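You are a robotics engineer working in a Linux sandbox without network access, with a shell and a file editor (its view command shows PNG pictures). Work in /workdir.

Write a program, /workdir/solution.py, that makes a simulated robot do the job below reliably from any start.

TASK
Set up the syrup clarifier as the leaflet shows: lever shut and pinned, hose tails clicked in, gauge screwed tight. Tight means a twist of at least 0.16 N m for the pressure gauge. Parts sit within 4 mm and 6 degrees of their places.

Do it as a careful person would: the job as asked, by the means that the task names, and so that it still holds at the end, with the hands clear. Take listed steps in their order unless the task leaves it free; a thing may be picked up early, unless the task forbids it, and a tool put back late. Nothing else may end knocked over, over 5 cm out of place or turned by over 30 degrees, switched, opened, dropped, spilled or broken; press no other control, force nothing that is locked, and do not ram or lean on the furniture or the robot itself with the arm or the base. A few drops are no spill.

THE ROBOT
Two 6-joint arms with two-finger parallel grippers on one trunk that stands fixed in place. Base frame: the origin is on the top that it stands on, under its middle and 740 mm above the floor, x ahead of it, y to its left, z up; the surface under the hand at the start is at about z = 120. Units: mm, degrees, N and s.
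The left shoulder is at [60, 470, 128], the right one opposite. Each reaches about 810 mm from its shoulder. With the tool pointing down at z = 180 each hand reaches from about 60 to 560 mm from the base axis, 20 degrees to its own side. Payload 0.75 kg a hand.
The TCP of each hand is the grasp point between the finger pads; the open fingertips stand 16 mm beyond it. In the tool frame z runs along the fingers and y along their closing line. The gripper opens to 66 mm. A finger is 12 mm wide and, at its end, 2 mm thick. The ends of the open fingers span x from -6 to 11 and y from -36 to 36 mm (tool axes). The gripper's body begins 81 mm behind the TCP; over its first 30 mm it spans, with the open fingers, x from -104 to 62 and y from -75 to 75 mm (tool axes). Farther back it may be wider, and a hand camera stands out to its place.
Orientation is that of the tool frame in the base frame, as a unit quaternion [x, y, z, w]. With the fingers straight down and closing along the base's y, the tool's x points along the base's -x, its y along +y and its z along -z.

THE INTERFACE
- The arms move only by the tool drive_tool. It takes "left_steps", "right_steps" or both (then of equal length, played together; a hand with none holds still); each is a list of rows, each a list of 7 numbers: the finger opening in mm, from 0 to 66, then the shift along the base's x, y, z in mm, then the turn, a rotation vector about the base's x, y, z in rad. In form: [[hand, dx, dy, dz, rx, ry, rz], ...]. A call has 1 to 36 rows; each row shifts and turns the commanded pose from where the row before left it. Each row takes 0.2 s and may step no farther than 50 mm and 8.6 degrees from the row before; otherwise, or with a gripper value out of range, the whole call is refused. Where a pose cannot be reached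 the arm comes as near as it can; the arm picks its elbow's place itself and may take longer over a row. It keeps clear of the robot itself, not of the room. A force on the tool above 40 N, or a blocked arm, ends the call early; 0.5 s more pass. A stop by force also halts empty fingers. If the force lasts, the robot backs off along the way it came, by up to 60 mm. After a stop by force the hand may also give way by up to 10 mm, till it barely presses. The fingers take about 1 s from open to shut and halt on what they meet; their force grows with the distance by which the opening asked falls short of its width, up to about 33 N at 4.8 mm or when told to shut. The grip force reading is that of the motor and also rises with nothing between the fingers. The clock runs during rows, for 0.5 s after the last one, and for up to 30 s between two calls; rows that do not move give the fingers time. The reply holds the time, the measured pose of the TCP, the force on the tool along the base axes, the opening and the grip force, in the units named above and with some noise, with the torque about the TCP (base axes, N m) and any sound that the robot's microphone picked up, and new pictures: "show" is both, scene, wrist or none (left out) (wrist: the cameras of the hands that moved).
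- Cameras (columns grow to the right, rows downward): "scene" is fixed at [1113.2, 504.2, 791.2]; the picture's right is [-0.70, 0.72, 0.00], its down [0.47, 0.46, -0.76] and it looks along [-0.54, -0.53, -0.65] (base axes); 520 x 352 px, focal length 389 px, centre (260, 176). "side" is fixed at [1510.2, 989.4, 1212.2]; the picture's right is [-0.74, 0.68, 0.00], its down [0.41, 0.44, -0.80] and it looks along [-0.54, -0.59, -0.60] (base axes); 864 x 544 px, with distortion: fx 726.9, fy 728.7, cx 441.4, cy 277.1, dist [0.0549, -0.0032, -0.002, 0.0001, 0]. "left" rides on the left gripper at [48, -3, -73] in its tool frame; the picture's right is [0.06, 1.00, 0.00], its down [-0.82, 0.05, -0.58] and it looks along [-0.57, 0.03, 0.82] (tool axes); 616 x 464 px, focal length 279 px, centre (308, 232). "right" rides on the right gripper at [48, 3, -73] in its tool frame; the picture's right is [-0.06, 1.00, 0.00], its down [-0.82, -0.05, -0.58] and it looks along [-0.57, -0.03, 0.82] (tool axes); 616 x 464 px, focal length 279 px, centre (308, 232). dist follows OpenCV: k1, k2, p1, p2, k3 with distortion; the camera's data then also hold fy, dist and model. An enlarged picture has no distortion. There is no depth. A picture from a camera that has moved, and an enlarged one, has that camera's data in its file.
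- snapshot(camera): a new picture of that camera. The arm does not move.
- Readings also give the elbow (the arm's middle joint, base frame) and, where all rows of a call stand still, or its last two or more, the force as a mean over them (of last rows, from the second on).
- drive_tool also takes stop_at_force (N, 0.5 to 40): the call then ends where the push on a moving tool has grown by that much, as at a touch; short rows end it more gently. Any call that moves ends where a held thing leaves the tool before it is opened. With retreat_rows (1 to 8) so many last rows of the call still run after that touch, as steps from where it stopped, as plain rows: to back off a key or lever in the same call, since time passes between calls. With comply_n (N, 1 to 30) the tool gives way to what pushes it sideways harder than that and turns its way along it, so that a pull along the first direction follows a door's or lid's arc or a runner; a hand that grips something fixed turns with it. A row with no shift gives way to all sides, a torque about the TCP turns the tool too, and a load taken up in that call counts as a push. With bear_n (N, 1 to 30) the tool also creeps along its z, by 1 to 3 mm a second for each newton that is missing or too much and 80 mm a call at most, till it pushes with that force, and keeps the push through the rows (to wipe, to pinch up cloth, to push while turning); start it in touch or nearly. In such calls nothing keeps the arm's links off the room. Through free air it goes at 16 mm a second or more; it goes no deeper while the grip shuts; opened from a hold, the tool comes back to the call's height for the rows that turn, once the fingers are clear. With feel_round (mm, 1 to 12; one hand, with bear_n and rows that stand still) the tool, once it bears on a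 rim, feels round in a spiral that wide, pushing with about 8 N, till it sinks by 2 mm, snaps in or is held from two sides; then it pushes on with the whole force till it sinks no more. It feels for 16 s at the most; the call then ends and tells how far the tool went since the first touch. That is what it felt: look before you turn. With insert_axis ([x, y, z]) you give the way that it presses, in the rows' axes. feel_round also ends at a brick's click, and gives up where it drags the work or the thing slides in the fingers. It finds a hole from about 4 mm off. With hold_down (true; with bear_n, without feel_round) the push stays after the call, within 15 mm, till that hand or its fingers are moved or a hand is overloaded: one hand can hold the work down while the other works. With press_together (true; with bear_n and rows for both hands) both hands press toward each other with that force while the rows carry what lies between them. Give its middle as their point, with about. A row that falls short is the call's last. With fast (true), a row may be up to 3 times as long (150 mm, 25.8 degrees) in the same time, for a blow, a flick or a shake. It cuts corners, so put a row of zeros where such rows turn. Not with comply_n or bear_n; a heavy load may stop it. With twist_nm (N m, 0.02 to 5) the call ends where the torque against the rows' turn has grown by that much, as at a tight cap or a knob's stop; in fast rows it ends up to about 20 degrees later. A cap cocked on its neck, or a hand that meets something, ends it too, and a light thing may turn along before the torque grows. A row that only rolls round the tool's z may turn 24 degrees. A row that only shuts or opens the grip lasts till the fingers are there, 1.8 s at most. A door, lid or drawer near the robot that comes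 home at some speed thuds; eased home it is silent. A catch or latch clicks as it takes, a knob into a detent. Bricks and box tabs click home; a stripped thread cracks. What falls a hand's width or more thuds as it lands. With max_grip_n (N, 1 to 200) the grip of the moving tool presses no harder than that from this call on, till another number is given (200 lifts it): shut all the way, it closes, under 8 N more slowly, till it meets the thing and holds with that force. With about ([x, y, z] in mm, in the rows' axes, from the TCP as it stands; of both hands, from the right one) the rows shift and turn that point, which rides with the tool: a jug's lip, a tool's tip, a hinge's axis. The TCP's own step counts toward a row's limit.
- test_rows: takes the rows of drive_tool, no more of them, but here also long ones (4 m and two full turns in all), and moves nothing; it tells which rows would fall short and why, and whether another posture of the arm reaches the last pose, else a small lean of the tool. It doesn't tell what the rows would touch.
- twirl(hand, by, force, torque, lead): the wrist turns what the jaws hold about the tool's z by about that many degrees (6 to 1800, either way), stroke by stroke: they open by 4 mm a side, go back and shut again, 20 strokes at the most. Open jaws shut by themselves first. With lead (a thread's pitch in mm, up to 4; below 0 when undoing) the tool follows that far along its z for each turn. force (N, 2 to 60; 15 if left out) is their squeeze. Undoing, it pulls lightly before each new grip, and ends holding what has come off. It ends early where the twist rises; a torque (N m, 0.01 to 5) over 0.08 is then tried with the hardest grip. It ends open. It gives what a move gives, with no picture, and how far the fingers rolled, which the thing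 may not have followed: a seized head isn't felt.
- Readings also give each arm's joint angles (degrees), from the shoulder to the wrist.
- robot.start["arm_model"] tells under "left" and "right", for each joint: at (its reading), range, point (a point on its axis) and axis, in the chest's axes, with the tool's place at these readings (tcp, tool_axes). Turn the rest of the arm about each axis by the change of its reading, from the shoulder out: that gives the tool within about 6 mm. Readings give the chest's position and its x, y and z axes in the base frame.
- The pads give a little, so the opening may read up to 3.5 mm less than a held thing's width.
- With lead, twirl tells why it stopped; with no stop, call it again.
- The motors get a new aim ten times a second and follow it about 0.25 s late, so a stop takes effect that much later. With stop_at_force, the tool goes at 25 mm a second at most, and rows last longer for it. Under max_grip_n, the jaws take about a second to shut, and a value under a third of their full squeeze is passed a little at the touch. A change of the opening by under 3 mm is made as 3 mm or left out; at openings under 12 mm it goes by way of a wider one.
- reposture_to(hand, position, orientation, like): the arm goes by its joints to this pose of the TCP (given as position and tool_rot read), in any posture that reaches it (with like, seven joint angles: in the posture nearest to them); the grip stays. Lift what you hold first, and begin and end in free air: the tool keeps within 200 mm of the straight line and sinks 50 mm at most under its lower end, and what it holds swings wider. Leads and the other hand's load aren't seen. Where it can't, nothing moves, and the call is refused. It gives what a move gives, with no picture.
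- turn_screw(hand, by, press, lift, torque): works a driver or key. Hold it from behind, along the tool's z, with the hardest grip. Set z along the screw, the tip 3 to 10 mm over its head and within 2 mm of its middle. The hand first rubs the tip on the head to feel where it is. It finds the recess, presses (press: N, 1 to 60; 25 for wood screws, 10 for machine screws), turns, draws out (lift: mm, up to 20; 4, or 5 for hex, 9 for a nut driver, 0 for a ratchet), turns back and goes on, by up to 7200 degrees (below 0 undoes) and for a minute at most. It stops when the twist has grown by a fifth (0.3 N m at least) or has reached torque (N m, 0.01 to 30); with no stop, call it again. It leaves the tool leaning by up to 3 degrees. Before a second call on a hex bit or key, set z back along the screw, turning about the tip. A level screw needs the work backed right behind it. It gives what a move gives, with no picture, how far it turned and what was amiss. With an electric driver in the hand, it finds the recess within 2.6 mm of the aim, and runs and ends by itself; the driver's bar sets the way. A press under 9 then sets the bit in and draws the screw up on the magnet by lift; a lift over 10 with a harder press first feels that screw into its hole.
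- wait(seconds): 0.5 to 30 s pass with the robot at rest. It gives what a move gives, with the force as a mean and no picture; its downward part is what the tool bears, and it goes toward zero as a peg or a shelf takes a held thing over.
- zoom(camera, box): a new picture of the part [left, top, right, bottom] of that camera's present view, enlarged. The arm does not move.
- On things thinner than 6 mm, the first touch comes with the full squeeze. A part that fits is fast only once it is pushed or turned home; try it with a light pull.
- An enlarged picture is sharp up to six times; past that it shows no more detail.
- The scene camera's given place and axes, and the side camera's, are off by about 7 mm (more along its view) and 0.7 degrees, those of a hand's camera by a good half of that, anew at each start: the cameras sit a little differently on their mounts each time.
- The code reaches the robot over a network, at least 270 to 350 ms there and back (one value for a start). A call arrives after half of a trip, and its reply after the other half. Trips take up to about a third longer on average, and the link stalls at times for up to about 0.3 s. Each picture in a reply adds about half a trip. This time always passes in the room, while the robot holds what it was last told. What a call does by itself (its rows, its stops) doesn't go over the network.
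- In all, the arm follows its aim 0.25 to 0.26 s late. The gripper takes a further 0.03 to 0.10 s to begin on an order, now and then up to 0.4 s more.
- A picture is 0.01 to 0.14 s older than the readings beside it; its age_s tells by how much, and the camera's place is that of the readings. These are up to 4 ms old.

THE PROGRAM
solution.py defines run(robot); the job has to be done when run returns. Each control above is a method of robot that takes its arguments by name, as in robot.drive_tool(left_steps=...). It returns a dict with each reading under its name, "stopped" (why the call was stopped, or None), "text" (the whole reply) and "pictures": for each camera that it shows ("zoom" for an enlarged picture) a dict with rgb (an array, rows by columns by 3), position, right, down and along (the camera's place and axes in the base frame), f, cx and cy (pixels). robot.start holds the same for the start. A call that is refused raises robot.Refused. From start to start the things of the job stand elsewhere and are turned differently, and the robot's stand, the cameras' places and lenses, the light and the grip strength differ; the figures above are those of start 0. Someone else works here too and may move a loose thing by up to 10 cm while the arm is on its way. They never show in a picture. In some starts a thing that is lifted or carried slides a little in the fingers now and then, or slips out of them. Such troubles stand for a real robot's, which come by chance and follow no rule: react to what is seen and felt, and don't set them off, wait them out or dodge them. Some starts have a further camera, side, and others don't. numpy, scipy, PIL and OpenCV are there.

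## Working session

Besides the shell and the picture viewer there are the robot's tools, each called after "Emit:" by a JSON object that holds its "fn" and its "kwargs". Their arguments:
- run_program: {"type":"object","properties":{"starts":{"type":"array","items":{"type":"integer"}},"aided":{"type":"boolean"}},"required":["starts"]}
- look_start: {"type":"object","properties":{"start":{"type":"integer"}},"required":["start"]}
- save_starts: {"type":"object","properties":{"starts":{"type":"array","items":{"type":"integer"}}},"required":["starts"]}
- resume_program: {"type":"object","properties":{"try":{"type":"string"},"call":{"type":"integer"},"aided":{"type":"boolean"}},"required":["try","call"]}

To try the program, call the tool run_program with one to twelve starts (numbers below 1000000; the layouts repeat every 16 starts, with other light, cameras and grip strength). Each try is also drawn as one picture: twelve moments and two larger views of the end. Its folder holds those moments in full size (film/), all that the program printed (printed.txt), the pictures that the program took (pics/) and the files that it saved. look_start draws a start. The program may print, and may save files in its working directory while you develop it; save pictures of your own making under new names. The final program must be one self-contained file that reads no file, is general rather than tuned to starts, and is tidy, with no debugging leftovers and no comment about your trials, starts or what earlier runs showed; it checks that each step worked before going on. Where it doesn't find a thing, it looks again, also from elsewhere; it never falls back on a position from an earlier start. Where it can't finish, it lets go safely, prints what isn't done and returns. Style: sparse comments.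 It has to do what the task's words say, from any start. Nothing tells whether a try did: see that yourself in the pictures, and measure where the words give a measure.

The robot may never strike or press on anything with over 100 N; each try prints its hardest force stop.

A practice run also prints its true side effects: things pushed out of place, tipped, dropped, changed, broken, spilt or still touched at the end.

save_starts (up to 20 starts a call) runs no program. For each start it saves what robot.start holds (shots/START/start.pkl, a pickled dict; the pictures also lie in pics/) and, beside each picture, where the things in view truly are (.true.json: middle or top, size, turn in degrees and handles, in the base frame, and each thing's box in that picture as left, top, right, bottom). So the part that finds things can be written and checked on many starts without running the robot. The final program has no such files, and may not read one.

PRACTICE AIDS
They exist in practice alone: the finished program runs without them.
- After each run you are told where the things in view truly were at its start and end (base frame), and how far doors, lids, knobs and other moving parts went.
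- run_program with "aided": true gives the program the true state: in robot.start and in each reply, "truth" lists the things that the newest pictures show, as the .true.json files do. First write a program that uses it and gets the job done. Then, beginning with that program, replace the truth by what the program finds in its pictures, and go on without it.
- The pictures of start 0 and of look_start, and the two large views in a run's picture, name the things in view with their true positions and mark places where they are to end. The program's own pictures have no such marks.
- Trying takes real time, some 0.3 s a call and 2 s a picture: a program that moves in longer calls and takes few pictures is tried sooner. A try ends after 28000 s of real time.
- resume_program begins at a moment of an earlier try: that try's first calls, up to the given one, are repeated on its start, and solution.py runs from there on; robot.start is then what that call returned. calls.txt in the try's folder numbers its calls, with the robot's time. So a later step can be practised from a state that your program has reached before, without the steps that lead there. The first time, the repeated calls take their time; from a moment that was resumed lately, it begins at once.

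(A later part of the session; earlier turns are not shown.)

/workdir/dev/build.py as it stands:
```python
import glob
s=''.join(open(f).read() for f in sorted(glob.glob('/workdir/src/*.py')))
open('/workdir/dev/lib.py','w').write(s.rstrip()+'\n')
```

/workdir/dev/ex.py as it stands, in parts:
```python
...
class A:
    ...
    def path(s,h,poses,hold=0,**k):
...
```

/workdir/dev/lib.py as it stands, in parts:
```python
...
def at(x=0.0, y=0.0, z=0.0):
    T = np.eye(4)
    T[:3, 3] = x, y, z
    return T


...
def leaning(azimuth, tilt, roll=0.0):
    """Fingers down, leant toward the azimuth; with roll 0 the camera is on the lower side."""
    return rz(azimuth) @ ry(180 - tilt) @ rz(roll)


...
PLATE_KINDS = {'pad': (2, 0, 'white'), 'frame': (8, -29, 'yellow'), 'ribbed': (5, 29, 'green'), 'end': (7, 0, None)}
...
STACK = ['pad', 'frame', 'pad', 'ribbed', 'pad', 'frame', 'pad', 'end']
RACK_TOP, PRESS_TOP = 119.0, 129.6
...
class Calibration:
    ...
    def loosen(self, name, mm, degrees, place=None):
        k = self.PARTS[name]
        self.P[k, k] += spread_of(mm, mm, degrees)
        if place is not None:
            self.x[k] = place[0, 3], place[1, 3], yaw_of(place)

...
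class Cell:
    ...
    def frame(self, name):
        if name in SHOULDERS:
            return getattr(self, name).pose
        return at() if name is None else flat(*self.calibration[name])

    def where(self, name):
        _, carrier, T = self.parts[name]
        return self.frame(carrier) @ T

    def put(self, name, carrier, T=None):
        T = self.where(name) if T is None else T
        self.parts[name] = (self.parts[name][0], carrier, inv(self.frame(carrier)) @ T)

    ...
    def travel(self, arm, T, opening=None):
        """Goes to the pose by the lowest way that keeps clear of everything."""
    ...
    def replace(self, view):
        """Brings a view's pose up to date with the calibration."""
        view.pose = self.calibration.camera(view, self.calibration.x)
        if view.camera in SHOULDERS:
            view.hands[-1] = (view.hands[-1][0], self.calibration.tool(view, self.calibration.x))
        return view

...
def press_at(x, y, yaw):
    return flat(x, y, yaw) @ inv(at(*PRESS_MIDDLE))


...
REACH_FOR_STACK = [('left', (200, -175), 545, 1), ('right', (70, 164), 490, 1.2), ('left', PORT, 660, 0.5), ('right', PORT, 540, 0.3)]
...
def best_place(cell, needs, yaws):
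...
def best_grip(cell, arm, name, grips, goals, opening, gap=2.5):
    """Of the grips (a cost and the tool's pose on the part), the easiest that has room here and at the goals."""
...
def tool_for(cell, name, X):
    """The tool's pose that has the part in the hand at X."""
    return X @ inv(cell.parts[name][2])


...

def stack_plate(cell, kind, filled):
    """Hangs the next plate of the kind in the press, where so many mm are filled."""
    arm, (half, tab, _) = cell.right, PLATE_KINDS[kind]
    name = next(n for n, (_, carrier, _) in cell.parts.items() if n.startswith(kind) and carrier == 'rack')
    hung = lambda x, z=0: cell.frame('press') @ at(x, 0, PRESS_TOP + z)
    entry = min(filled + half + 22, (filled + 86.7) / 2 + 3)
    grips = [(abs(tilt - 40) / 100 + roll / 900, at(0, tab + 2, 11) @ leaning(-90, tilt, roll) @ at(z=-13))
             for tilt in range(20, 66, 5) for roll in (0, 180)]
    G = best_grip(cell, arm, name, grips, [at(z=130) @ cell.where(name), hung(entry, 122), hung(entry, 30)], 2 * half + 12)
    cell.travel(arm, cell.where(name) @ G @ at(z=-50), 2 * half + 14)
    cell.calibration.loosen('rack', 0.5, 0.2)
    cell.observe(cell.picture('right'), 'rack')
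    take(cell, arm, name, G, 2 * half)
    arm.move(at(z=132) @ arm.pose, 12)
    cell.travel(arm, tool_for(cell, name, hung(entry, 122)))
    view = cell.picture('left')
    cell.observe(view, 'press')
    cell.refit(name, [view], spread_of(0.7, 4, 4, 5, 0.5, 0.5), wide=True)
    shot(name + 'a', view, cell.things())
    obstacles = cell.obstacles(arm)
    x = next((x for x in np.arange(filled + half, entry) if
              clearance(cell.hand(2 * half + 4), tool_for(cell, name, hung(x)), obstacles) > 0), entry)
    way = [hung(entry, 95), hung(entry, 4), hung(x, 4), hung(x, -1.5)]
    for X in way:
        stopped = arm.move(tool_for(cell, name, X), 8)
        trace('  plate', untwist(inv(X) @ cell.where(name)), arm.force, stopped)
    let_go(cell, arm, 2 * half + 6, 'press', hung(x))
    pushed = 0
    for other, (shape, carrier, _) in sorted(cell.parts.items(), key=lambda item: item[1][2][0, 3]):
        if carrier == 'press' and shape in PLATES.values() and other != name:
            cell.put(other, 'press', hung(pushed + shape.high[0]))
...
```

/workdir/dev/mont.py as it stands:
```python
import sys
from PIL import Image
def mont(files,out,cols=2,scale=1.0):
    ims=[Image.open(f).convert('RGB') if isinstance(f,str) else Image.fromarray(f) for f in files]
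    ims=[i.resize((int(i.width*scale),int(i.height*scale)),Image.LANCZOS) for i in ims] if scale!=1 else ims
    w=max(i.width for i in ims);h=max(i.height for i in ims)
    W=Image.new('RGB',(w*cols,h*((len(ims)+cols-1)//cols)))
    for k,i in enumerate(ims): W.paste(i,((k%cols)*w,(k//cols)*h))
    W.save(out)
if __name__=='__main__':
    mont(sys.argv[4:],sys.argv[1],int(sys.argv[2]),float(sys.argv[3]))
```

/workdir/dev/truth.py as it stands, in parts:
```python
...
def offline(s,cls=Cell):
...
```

```bash
cd /workdir; python3 - <<'E'
s=open('src/h_plates.py').read()
a=s.index("def stack_plate("); b=s.index("    cell.calibration.loosen('rack'")
s=s[:a]+'''def plate_grips(tab):
    spots = [(0, tab + 2, 11)] + [(0.35, y, -9) for y in (0, 15, 30) if y > tab + 22]
    return [(cost + abs(tilt - 35) / 100, at(0, y, z) @ leaning(-90, tilt) @ at(z=-13))
            for cost, y, z in spots for tilt in range(15, 61, 5)]


def stack_plate(cell, kind, filled):
    """Hangs the next plate of the kind in the press, where so many mm are filled."""
    arm, (half, tab, _) = cell.right, PLATE_KINDS[kind]
    names = [n for n, (_, carrier, _) in cell.parts.items() if n.startswith(kind) and carrier == 'rack']
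    name = names[-1 if kind == 'pad' else 0]
    hung = lambda x, z=0, y=0: cell.frame('press') @ at(x, y, PRESS_TOP + z)
    entry = min(filled + half + 22, (filled + 86.7) / 2 + 3)
    goals = [at(z=130) @ cell.where(name), hung(entry, 125, 40), hung(entry, 88), hung(entry, 30)]
    G = best_grip(cell, arm, name, plate_grips(tab), goals, 2 * half + 9, 1.5)
    cell.travel(arm, cell.where(name) @ G @ at(z=-50), 2 * half + 10)
'''+s[b:]
s=s.replace("cell.travel(arm, tool_for(cell, name, hung(entry, 122)))","cell.travel(arm, tool_for(cell, name, hung(entry, 125, 40)))")
s=s.replace("way = [hung(entry, 95),","way = [hung(entry, 88),")
open('src/h_plates.py','w').write(s)
E
python3 dev/build.py; cat > dev/t20.py <<'E'
from truth import *
import lib
for s in range(16):
    c=offline(s); goal=best_place(c,REACH_FOR_STACK,range(100,131,3)); c.calibration.loosen('press',0,0,press_at(*goal)); print('start',s,goal,end=' ')
    hung=lambda x,z=0,y=0:c.frame('press')@at(x,y,PRESS_TOP+z); filled=0
    lib.trace=lambda *a:print(f'{a[1]}:{a[2]:.1f}/{a[3]:.1f}/{a[4]:.0f}',end='  ')
    for kind in STACK:
        half,tab,_=PLATE_KINDS[kind]
        name=[n for n,(_,k,_) in c.parts.items() if n.startswith(kind) and k=='rack'][-1 if kind=='pad' else 0]
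        entry=min(filled+half+22,(filled+86.7)/2+3)
        try: best_grip(c,c.right,name,plate_grips(tab),[at(z=130)@c.where(name),hung(entry,125,40),hung(entry,88),hung(entry,30)],2*half+9,1.5)
        except Trouble: print(name,'NONE',end=' ')
        c.put(name,'press',hung(filled+half)); filled+=2*half
    print()
E
python3 dev/t20.py
```

```text
start 0 [478.   2. 112.] pad 3:0.0/0.1/50  frame 4:0.0/0.4/40  pad 2:0.0/0.1/50  ribbed 6:0.3/0.1/40  pad 1:0.0/0.2/55  frame 5:0.3/0.4/40  pad 0:0.0/0.2/60  end 7:0.7/0.1/45  
start 1 [427.  14. 112.] pad 3:0.0/0.1/45  frame 4:0.0/0.1/50  pad 2:0.0/0.1/50  ribbed 6:0.1/0.1/40  pad 1:0.0/0.1/50  frame 5:0.2/0.2/60  pad 0:0.0/0.2/55  end 7:0.5/0.1/45  
start 2 [442.   2. 109.] pad 3:0.2/0.1/40  frame 4:0.0/0.3/35  pad 2:0.1/0.1/45  ribbed 6:0.4/0.0/35  pad 1:0.0/0.1/50  frame 5:0.4/0.3/35  pad 0:0.0/0.2/55  end 7:0.8/0.1/40  
start 3 [502. -46. 124.] pad 3:0.1/0.0/35  frame 4:0.0/0.3/35  pad 2:0.0/0.1/40  ribbed 6:0.0/0.0/35  pad 1:0.0/0.1/40  frame 5:0.1/0.3/35  pad 0:0.0/0.1/40  end 7:0.3/0.1/40  
start 4 [463.  -4. 112.] pad 3:0.2/0.1/40  frame 4:0.1/0.3/35  pad 2:0.4/0.1/40  ribbed 6:0.4/0.0/35  pad 1:0.3/0.1/45  frame 5:0.4/0.3/35  pad 0:0.3/0.1/50  end 7:0.7/0.1/45  
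start 5 [427.   5. 109.] pad 3:0.0/0.1/45  frame 4:0.2/0.1/50  pad 2:0.0/0.1/45  ribbed 6:0.1/0.1/40  pad 1:0.0/0.1/50  frame 5:0.1/0.4/40  pad 0:0.0/0.2/55  end 7:0.7/0.1/45  
start 6 [430.   5. 109.] pad 3:0.0/0.1/45  frame 4:0.0/0.3/35  pad 2:0.0/0.1/50  ribbed 6:0.3/0.1/40  pad 1:0.0/0.1/50  frame 5:0.4/0.3/35  pad 0:0.0/0.2/55  end 7:0.8/0.1/40  
start 7 [493.  14. 112.] pad 3:0.2/0.1/50  frame 4:0.3/0.4/40  pad 2:0.1/0.2/55  ribbed 6:0.6/0.1/40  pad 1:0.1/0.2/60  frame 5:0.6/0.4/40  pad 0:0.1/0.2/60  end 7:0.7/0.4/40  
start 8 [445.  -1. 109.] pad 3:0.2/0.1/40  frame 4:0.1/0.3/35  pad 2:0.4/0.1/40  ribbed 6:0.3/0.1/40  pad 1:0.3/0.1/45  frame 5:0.4/0.3/35  pad 0:0.4/0.1/50  end 7:0.6/0.1/45  
start 9 [484.  11. 112.] pad 3:0.1/0.1/50  frame 4:0.1/0.4/40  pad 2:0.0/0.2/55  ribbed 6:0.5/0.1/40  pad 1:0.1/0.2/55  frame 5:0.6/0.2/60  pad 0:0.0/0.2/60  end 7:0.9/0.1/45  
start 10 [457.  -1. 109.] pad 3:0.3/0.1/40  frame 4:0.1/0.3/35  pad 2:0.2/0.1/45  ribbed 6:0.5/0.1/40  pad 1:0.2/0.1/50  frame 5:0.5/0.3/35  pad 0:0.0/0.2/55  end 7:0.9/0.1/40  
start 11 [478.  14. 112.] pad 3:0.0/0.1/50  frame 4:0.1/0.4/40  pad 2:0.0/0.2/55  ribbed 6:0.5/0.1/40  pad 1:0.1/0.2/55  frame 5:0.5/0.2/60  pad 0:0.0/0.2/60  end 7:0.9/0.1/45  
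start 12 [508.   5. 118.] pad 3:0.3/0.1/45  frame 4:0.3/0.4/40  pad 2:0.1/0.1/50  ribbed 6:0.4/0.1/40  pad 1:0.0/0.2/55  frame 5:0.4/0.4/40  pad 0:0.1/0.2/55  end 7:0.8/0.1/45  
start 13 [505.  59. 130.] pad 3:0.2/0.2/55  frame 4:0.0/0.5/50  pad 2:0.3/0.2/55  ribbed 6:0.1/0.1/50  pad 1:0.0/0.5/50  frame 5:0.0/0.5/50  pad 0:0.3/0.2/60  end 7:0.3/0.2/60  
start 14 [397.  -1. 106.] pad 3:0.0/0.1/40  frame 4:0.0/0.3/35  pad 2:0.1/0.1/40  ribbed 6:0.2/0.0/35  pad 1:0.0/0.1/50  frame 5:0.2/0.3/35  pad 0:0.0/0.1/50  end 7:0.6/0.1/40  
start 15 [451.  -7. 109.] pad 3:0.1/0.1/40  frame 4:0.0/0.3/35  pad 2:0.2/0.1/45  ribbed 6:0.4/0.0/35  pad 1:0.2/0.1/45  frame 5:0.4/0.3/35  pad 0:0.0/0.2/55  end 7:0.7/0.1/40  
```

Emit:
{"fn": "resume_program", "kwargs": {"try": "013_start9", "call": 114}}

```text
start 9: the program ran to its end; ended at 573 s after 112 calls; force stops 2, the hardest at 42 N; side effects: none; picture: runs/015_start9/film.png
truly, at the start (base frame, mm): syrup clarifier middle [534.0, -22.0, 71.0], turned -3.0 degrees; filter pad middle [535.0, -172.0, 80.0], turned 90.0 degrees; hollow frame middle [536.0, -339.0, 80.0], turned 90.0 degrees; filter pad middle [535.0, -205.0, 80.0], turned 90.0 degrees; ribbed plate middle [536.0, -373.0, 80.0], turned 90.0 degrees; filter pad middle [535.0, -239.0, 80.0], turned 90.0 degrees; hollow frame middle [536.0, -306.0, 80.0], turned 90.0 degrees; filter pad middle [536.0, -272.0, 80.0], turned 90.0 degrees; end plate middle [537.0, -406.0, 80.0], turned 90.0 degrees; drip pan middle [500.0, 199.0, 31.0], turned -123.0 degrees; lock pin middle [646.0, 310.0, 21.0], turned -103.0 degrees; hose tail middle [568.0, 343.0, 53.0], turned 90.0 degrees; hose tail middle [518.0, 343.0, 53.0], turned 90.0 degrees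; pressure gauge middle [458.0, 343.0, 65.0], turned 90.0 degrees; lamp battery middle [320.0, -720.0, 141.0], turned 94.0 degrees; lamp battery middle [320.0, -800.0, 141.0], turned 97.0 degrees
truly, at the end (base frame, mm): syrup clarifier middle [481.0, 17.0, 71.0], turned 109.0 degrees; filter pad middle [457.0, 47.0, 91.0], turned 108.0 degrees; hollow frame middle [462.0, 34.0, 91.0], turned 109.0 degrees; filter pad middle [464.0, 24.0, 91.0], turned 109.0 degrees; ribbed plate middle [466.0, 17.0, 91.0], turned 109.0 degrees; filter pad middle [469.0, 10.0, 91.0], turned 109.0 degrees; hollow frame middle [473.0, 1.0, 91.0], turned 109.0 degrees; filter pad middle [475.0, -9.0, 91.0], turned 109.0 degrees; end plate middle [453.0, 62.0, 91.0], turned 110.0 degrees; drip pan middle [453.0, 241.0, 31.0], turned -144.0 degrees; lock pin middle [646.0, 310.0, 21.0], turned -103.0 degrees; hose tail middle [568.0, 343.0, 53.0], turned 90.0 degrees; hose tail middle [518.0, 343.0, 53.0], turned 90.0 degrees; pressure gauge middle [458.0, 343.0, 65.0], turned 90.0 degrees; cam lever middle [429.0, 104.0, 103.0], turned to 0.0 degrees (shut 0.0, open 120.0); lamp battery middle [320.0, -720.0, 141.0], turned 94.0 degrees
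truly, parts that move: cam lever turns from 0 (shut) to 120 (open) degrees: 0 at the start, 0 to 0 on the way, 0 at the end
e [ 0.82 -0.42  1.88 -0.03 -0.24 -0.26] [0.7 1.1 3.8] None
hung pad 1 56 36
grip frame 5 0.65 0.25 60.0
observe rack right False 0.79 [ 0.78 -0.17 -0.36 -0.07  0.01 -0.08]
take frame 5 15.1 16 [ 0.26  1.5  -0.37  0.07  0.18  0.44]
observe press left False 0.88 [-0.19 -0.07 -0.46 -0.06 -0.05  0.04]
refit frame 5 0.91 [-0.52 -1.    2.62  0.15  0.36  0.24]
  plate [-0.37  0.73 -1.42  0.55  0.13 -0.45] [-3.3 -7.1 -2.2] None
  plate [ 0.23 -1.98 14.21 -1.19  0.46  0.24] [-2.9 -0.6 11.6] None
  plate [ 0.26 -2.05 14.17 -1.34  0.55  0.35] [-2.1  0.4 10.9] None
  plate [ 1.38 -2.06 19.74 -1.79  0.37  0.36] [-2.2 -0.9 14.8] None
hung frame 5 65.35 46
grip pad 0 0.13 0.25 60.0
observe rack right False 0.68 [-1.21 -0.46 -0.35 -0.22  0.12  0.08]
take pad 0 2.7 4 [-0.45  0.74  0.73 -0.12  0.09  0.01]
observe press left False 0.87 [-0.71 -0.09 -0.63 -0.11  0.02 -0.03]
refit pad 0 0.83 [-0.17 -0.17  1.38  0.16  0.04  0.11]
  plate [ 6.48  4.41 13.19 -0.93 -0.99  0.7 ] [-4.3 -4.7  4.7] None
   call 205 drive_tool {} stopped in row 11 (right hand): the force on the tool passed its limit at 42 N (the readings are from after the stop); the commanded pose is now the measured one
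  plate [14.42 -1.72 95.97 -8.41 -1.22  3.01] [-0.7 -1.3  0. ] stopped in row 11 (right hand): the force on the tool passed its limit at 42 N (the readings are from after the stop); the commanded pose is now the measured one
   call 206 drive_tool {} stopped in row 13 (right hand): the force on the tool passed its limit at 41 N (the readings are from after the stop); the commanded pose is now the measured one
  plate [15.71 -0.24 95.17 -8.33 -6.39  1.48] [-0.1 -0.4  1.4] stopped in row 13 (right hand): the force on the tool passed its limit at 41 N (the readings are from after the stop); the commanded pose is now the measured one
  plate [12.05 -0.14 99.67 -8.46 -6.54  1.17] [-5.7 -5.2 37.5] None
hung pad 0 56.0 56
grip end 7 0.74 0.4 40.0
observe rack right False 0.68 [ 1.42 -0.04  0.29 -0.1   0.06 -0.14]
take end 7 13.8 14 [-0.07  0.3  -0.06  0.18 -0.09 -0.18]
observe press left False 0.78 [-0.08  0.12 -0.06 -0.02 -0.02 -0.02]
refit end 7 0.91 [-0.47 -0.48  2.47 -0.22  0.24  0.14]
  plate [-1.68  1.58  7.41  0.03 -0.29 -0.12] [-3.5 -7.3 -6.1] None
  plate [ 0.12 -0.44 15.36 -1.1  -0.42  0.07] [-1.   2.4  6.2] None
  plate [ 0.42 -0.54 15.28 -1.12 -0.52  0.1 ] [0.6 3.3 6.8] None
  plate [ 1.42 -0.65 20.75 -1.55 -0.63  0.29] [-1.6  2.  10.2] None
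hung end 7 75.35 65
CHECKPOINT plates call 225 t 572.4
```

```bash
cd /workdir; cut -c1-150 runs/015_start9/printed.txt | head -48; python3 - <<'E'
import sys; sys.path.insert(0,'dev')
from mont import mont
d='runs/015_start9/'
mont([d+n+'.png' for n in ('pad_3a','frame_4a','pad_1a','frame_5a','pad_0a','end')],'pics/m.png',3,.7)
E
```

```text
grip pad 3 0.11 0.15 50.0
observe rack right False 0.79 [-0.51  0.48 -0.28 -0.05 -0.   -0.07]
take pad 3 2.7 4 [-0.74  1.36  0.34 -0.16 -0.03  0.19]
observe press left False 0.89 [-1.18 -0.58 -0.84 -0.15 -0.11  0.18]
refit pad 3 0.85 [ 0.05 -0.28  2.79 -0.12 -0.12 -0.03]
  plate [-1.91  1.06 -0.39  0.12 -0.4  -0.22] [-3.4 -6.3 -0.1] None
  plate [-3.08 -0.99  0.62 -0.06 -0.39 -0.85] [0.6 0.4 1.9] None
  plate [ 1.33  0.73 -1.36  0.39 -0.31 -0.2 ] [ 3.6  7.5 -1.4] None
  plate [ 1.61  0.11  3.76 -0.28 -0.25  0.2 ] [1.5 1.8 5. ] None
hung pad 3 2 2
grip frame 4 0.21 0.4 40.0
observe rack right False 0.75 [ 0.18  0.09 -0.12 -0.16 -0.04  0.01]
take frame 4 15.1 16 [-0.83  0.14  1.04 -0.22  0.1  -0.15]
observe press left False 0.87 [-0.33 -0.08 -0.84 -0.15 -0.15  0.02]
refit frame 4 0.95 [-0.24 -0.7   1.92 -0.04  0.26 -0.02]
  plate [-1.64  1.69 -1.6   0.48  0.16 -0.55] [-3.3 -5.5 -2.6] None
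  plate [-3.24 -0.54  0.19  0.18 -0.12 -0.71] [-0.1  0.7  1.5] None
  plate [-1.24  0.72 -2.36  0.38  0.48 -0.34] [ 4.7  7.1 -1.1] None
  plate [-0.06 -0.38  2.89 -0.31  0.13  0.05] [0.  3.1 6.9] None
hung frame 4 25 12
grip pad 2 0.0 0.2 55.0
observe rack right False 0.77 [-0.96  0.35 -0.42 -0.01  0.11 -0.04]
take pad 2 2.7 4 [-0.22 -0.78 -0.24 -0.01  0.21  0.36]
observe press left False 0.87 [-0.65 -0.13 -0.28 -0.04  0.02  0.02]
refit pad 2 0.86 [ 0.12 -0.7   2.14 -0.   -0.3   0.04]
  plate [-0.68  1.27 -0.69  0.5  -0.05 -0.32] [-4.3 -5.4 -1.1] None
  plate [-1.61  0.17  0.87  0.19 -0.18 -0.46] [0.1 0.3 2. ] None
  plate [ 1.4   0.92 -1.44  0.07 -0.17 -0.26] [ 2.8  7.  -0.5] None
  plate [ 1.28  0.09  3.75 -0.37 -0.3  -0.16] [-1.8 -0.4  5. ] None
hung pad 2 22 22
grip ribbed 6 0.59 0.05 40.0
observe rack right False 0.72 [ 0.87 -0.2   0.08 -0.11  0.   -0.04]
take ribbed 6 9.2 10 [-0.03 -0.21 -0.23  0.15 -0.07  0.16]
observe press left False 0.87 [-0.12 -0.07 -0.66 -0.13 -0.1  -0.01]
refit ribbed 6 0.92 [-0.24 -1.07  1.84 -0.09  0.15  0.17]
  plate [ 0.14  0.55 -2.3   0.43  0.04 -0.11] [-3.2 -7.  -3.2] None
  plate [-1.51 -0.39  0.02  0.47  0.06 -0.29] [ 0.8 -0.2  2.3] None
  plate [ 1.42  0.91 -0.45  0.02 -0.21  0.12] [ 2.7  6.5 -1.5] None
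  plate [ 1.36  0.77  5.13 -0.11 -0.33  0.04] [-0.6  0.2  4.2] None
hung ribbed 6 29 29
grip pad 1 0.05 0.25 60.0
observe rack right False 0.78 [-1.02  0.39 -0.07  0.06  0.18  0.05]
take pad 1 2.7 4 [ 0.23  0.27 -0.64 -0.    0.16  0.23]
observe press left False 0.87 [ 0.12  0.04 -0.4  -0.11 -0.09 -0.01]
refit pad 1 0.83 [-0.02 -0.47  0.81  0.23  0.01 -0.02]
  plate [-0.75  0.38 -0.22  0.25 -0.3  -0.41] [-2.6 -5.6 -2. ] None
  plate [-0.94 -0.62  0.6   0.25 -0.43 -0.7 ] [-0.2 -0.2  2.1] None
  plate [ 1.    0.15 -3.78  0.25 -0.08 -0.11] [ 2.6  7.8 -2.3] None
```

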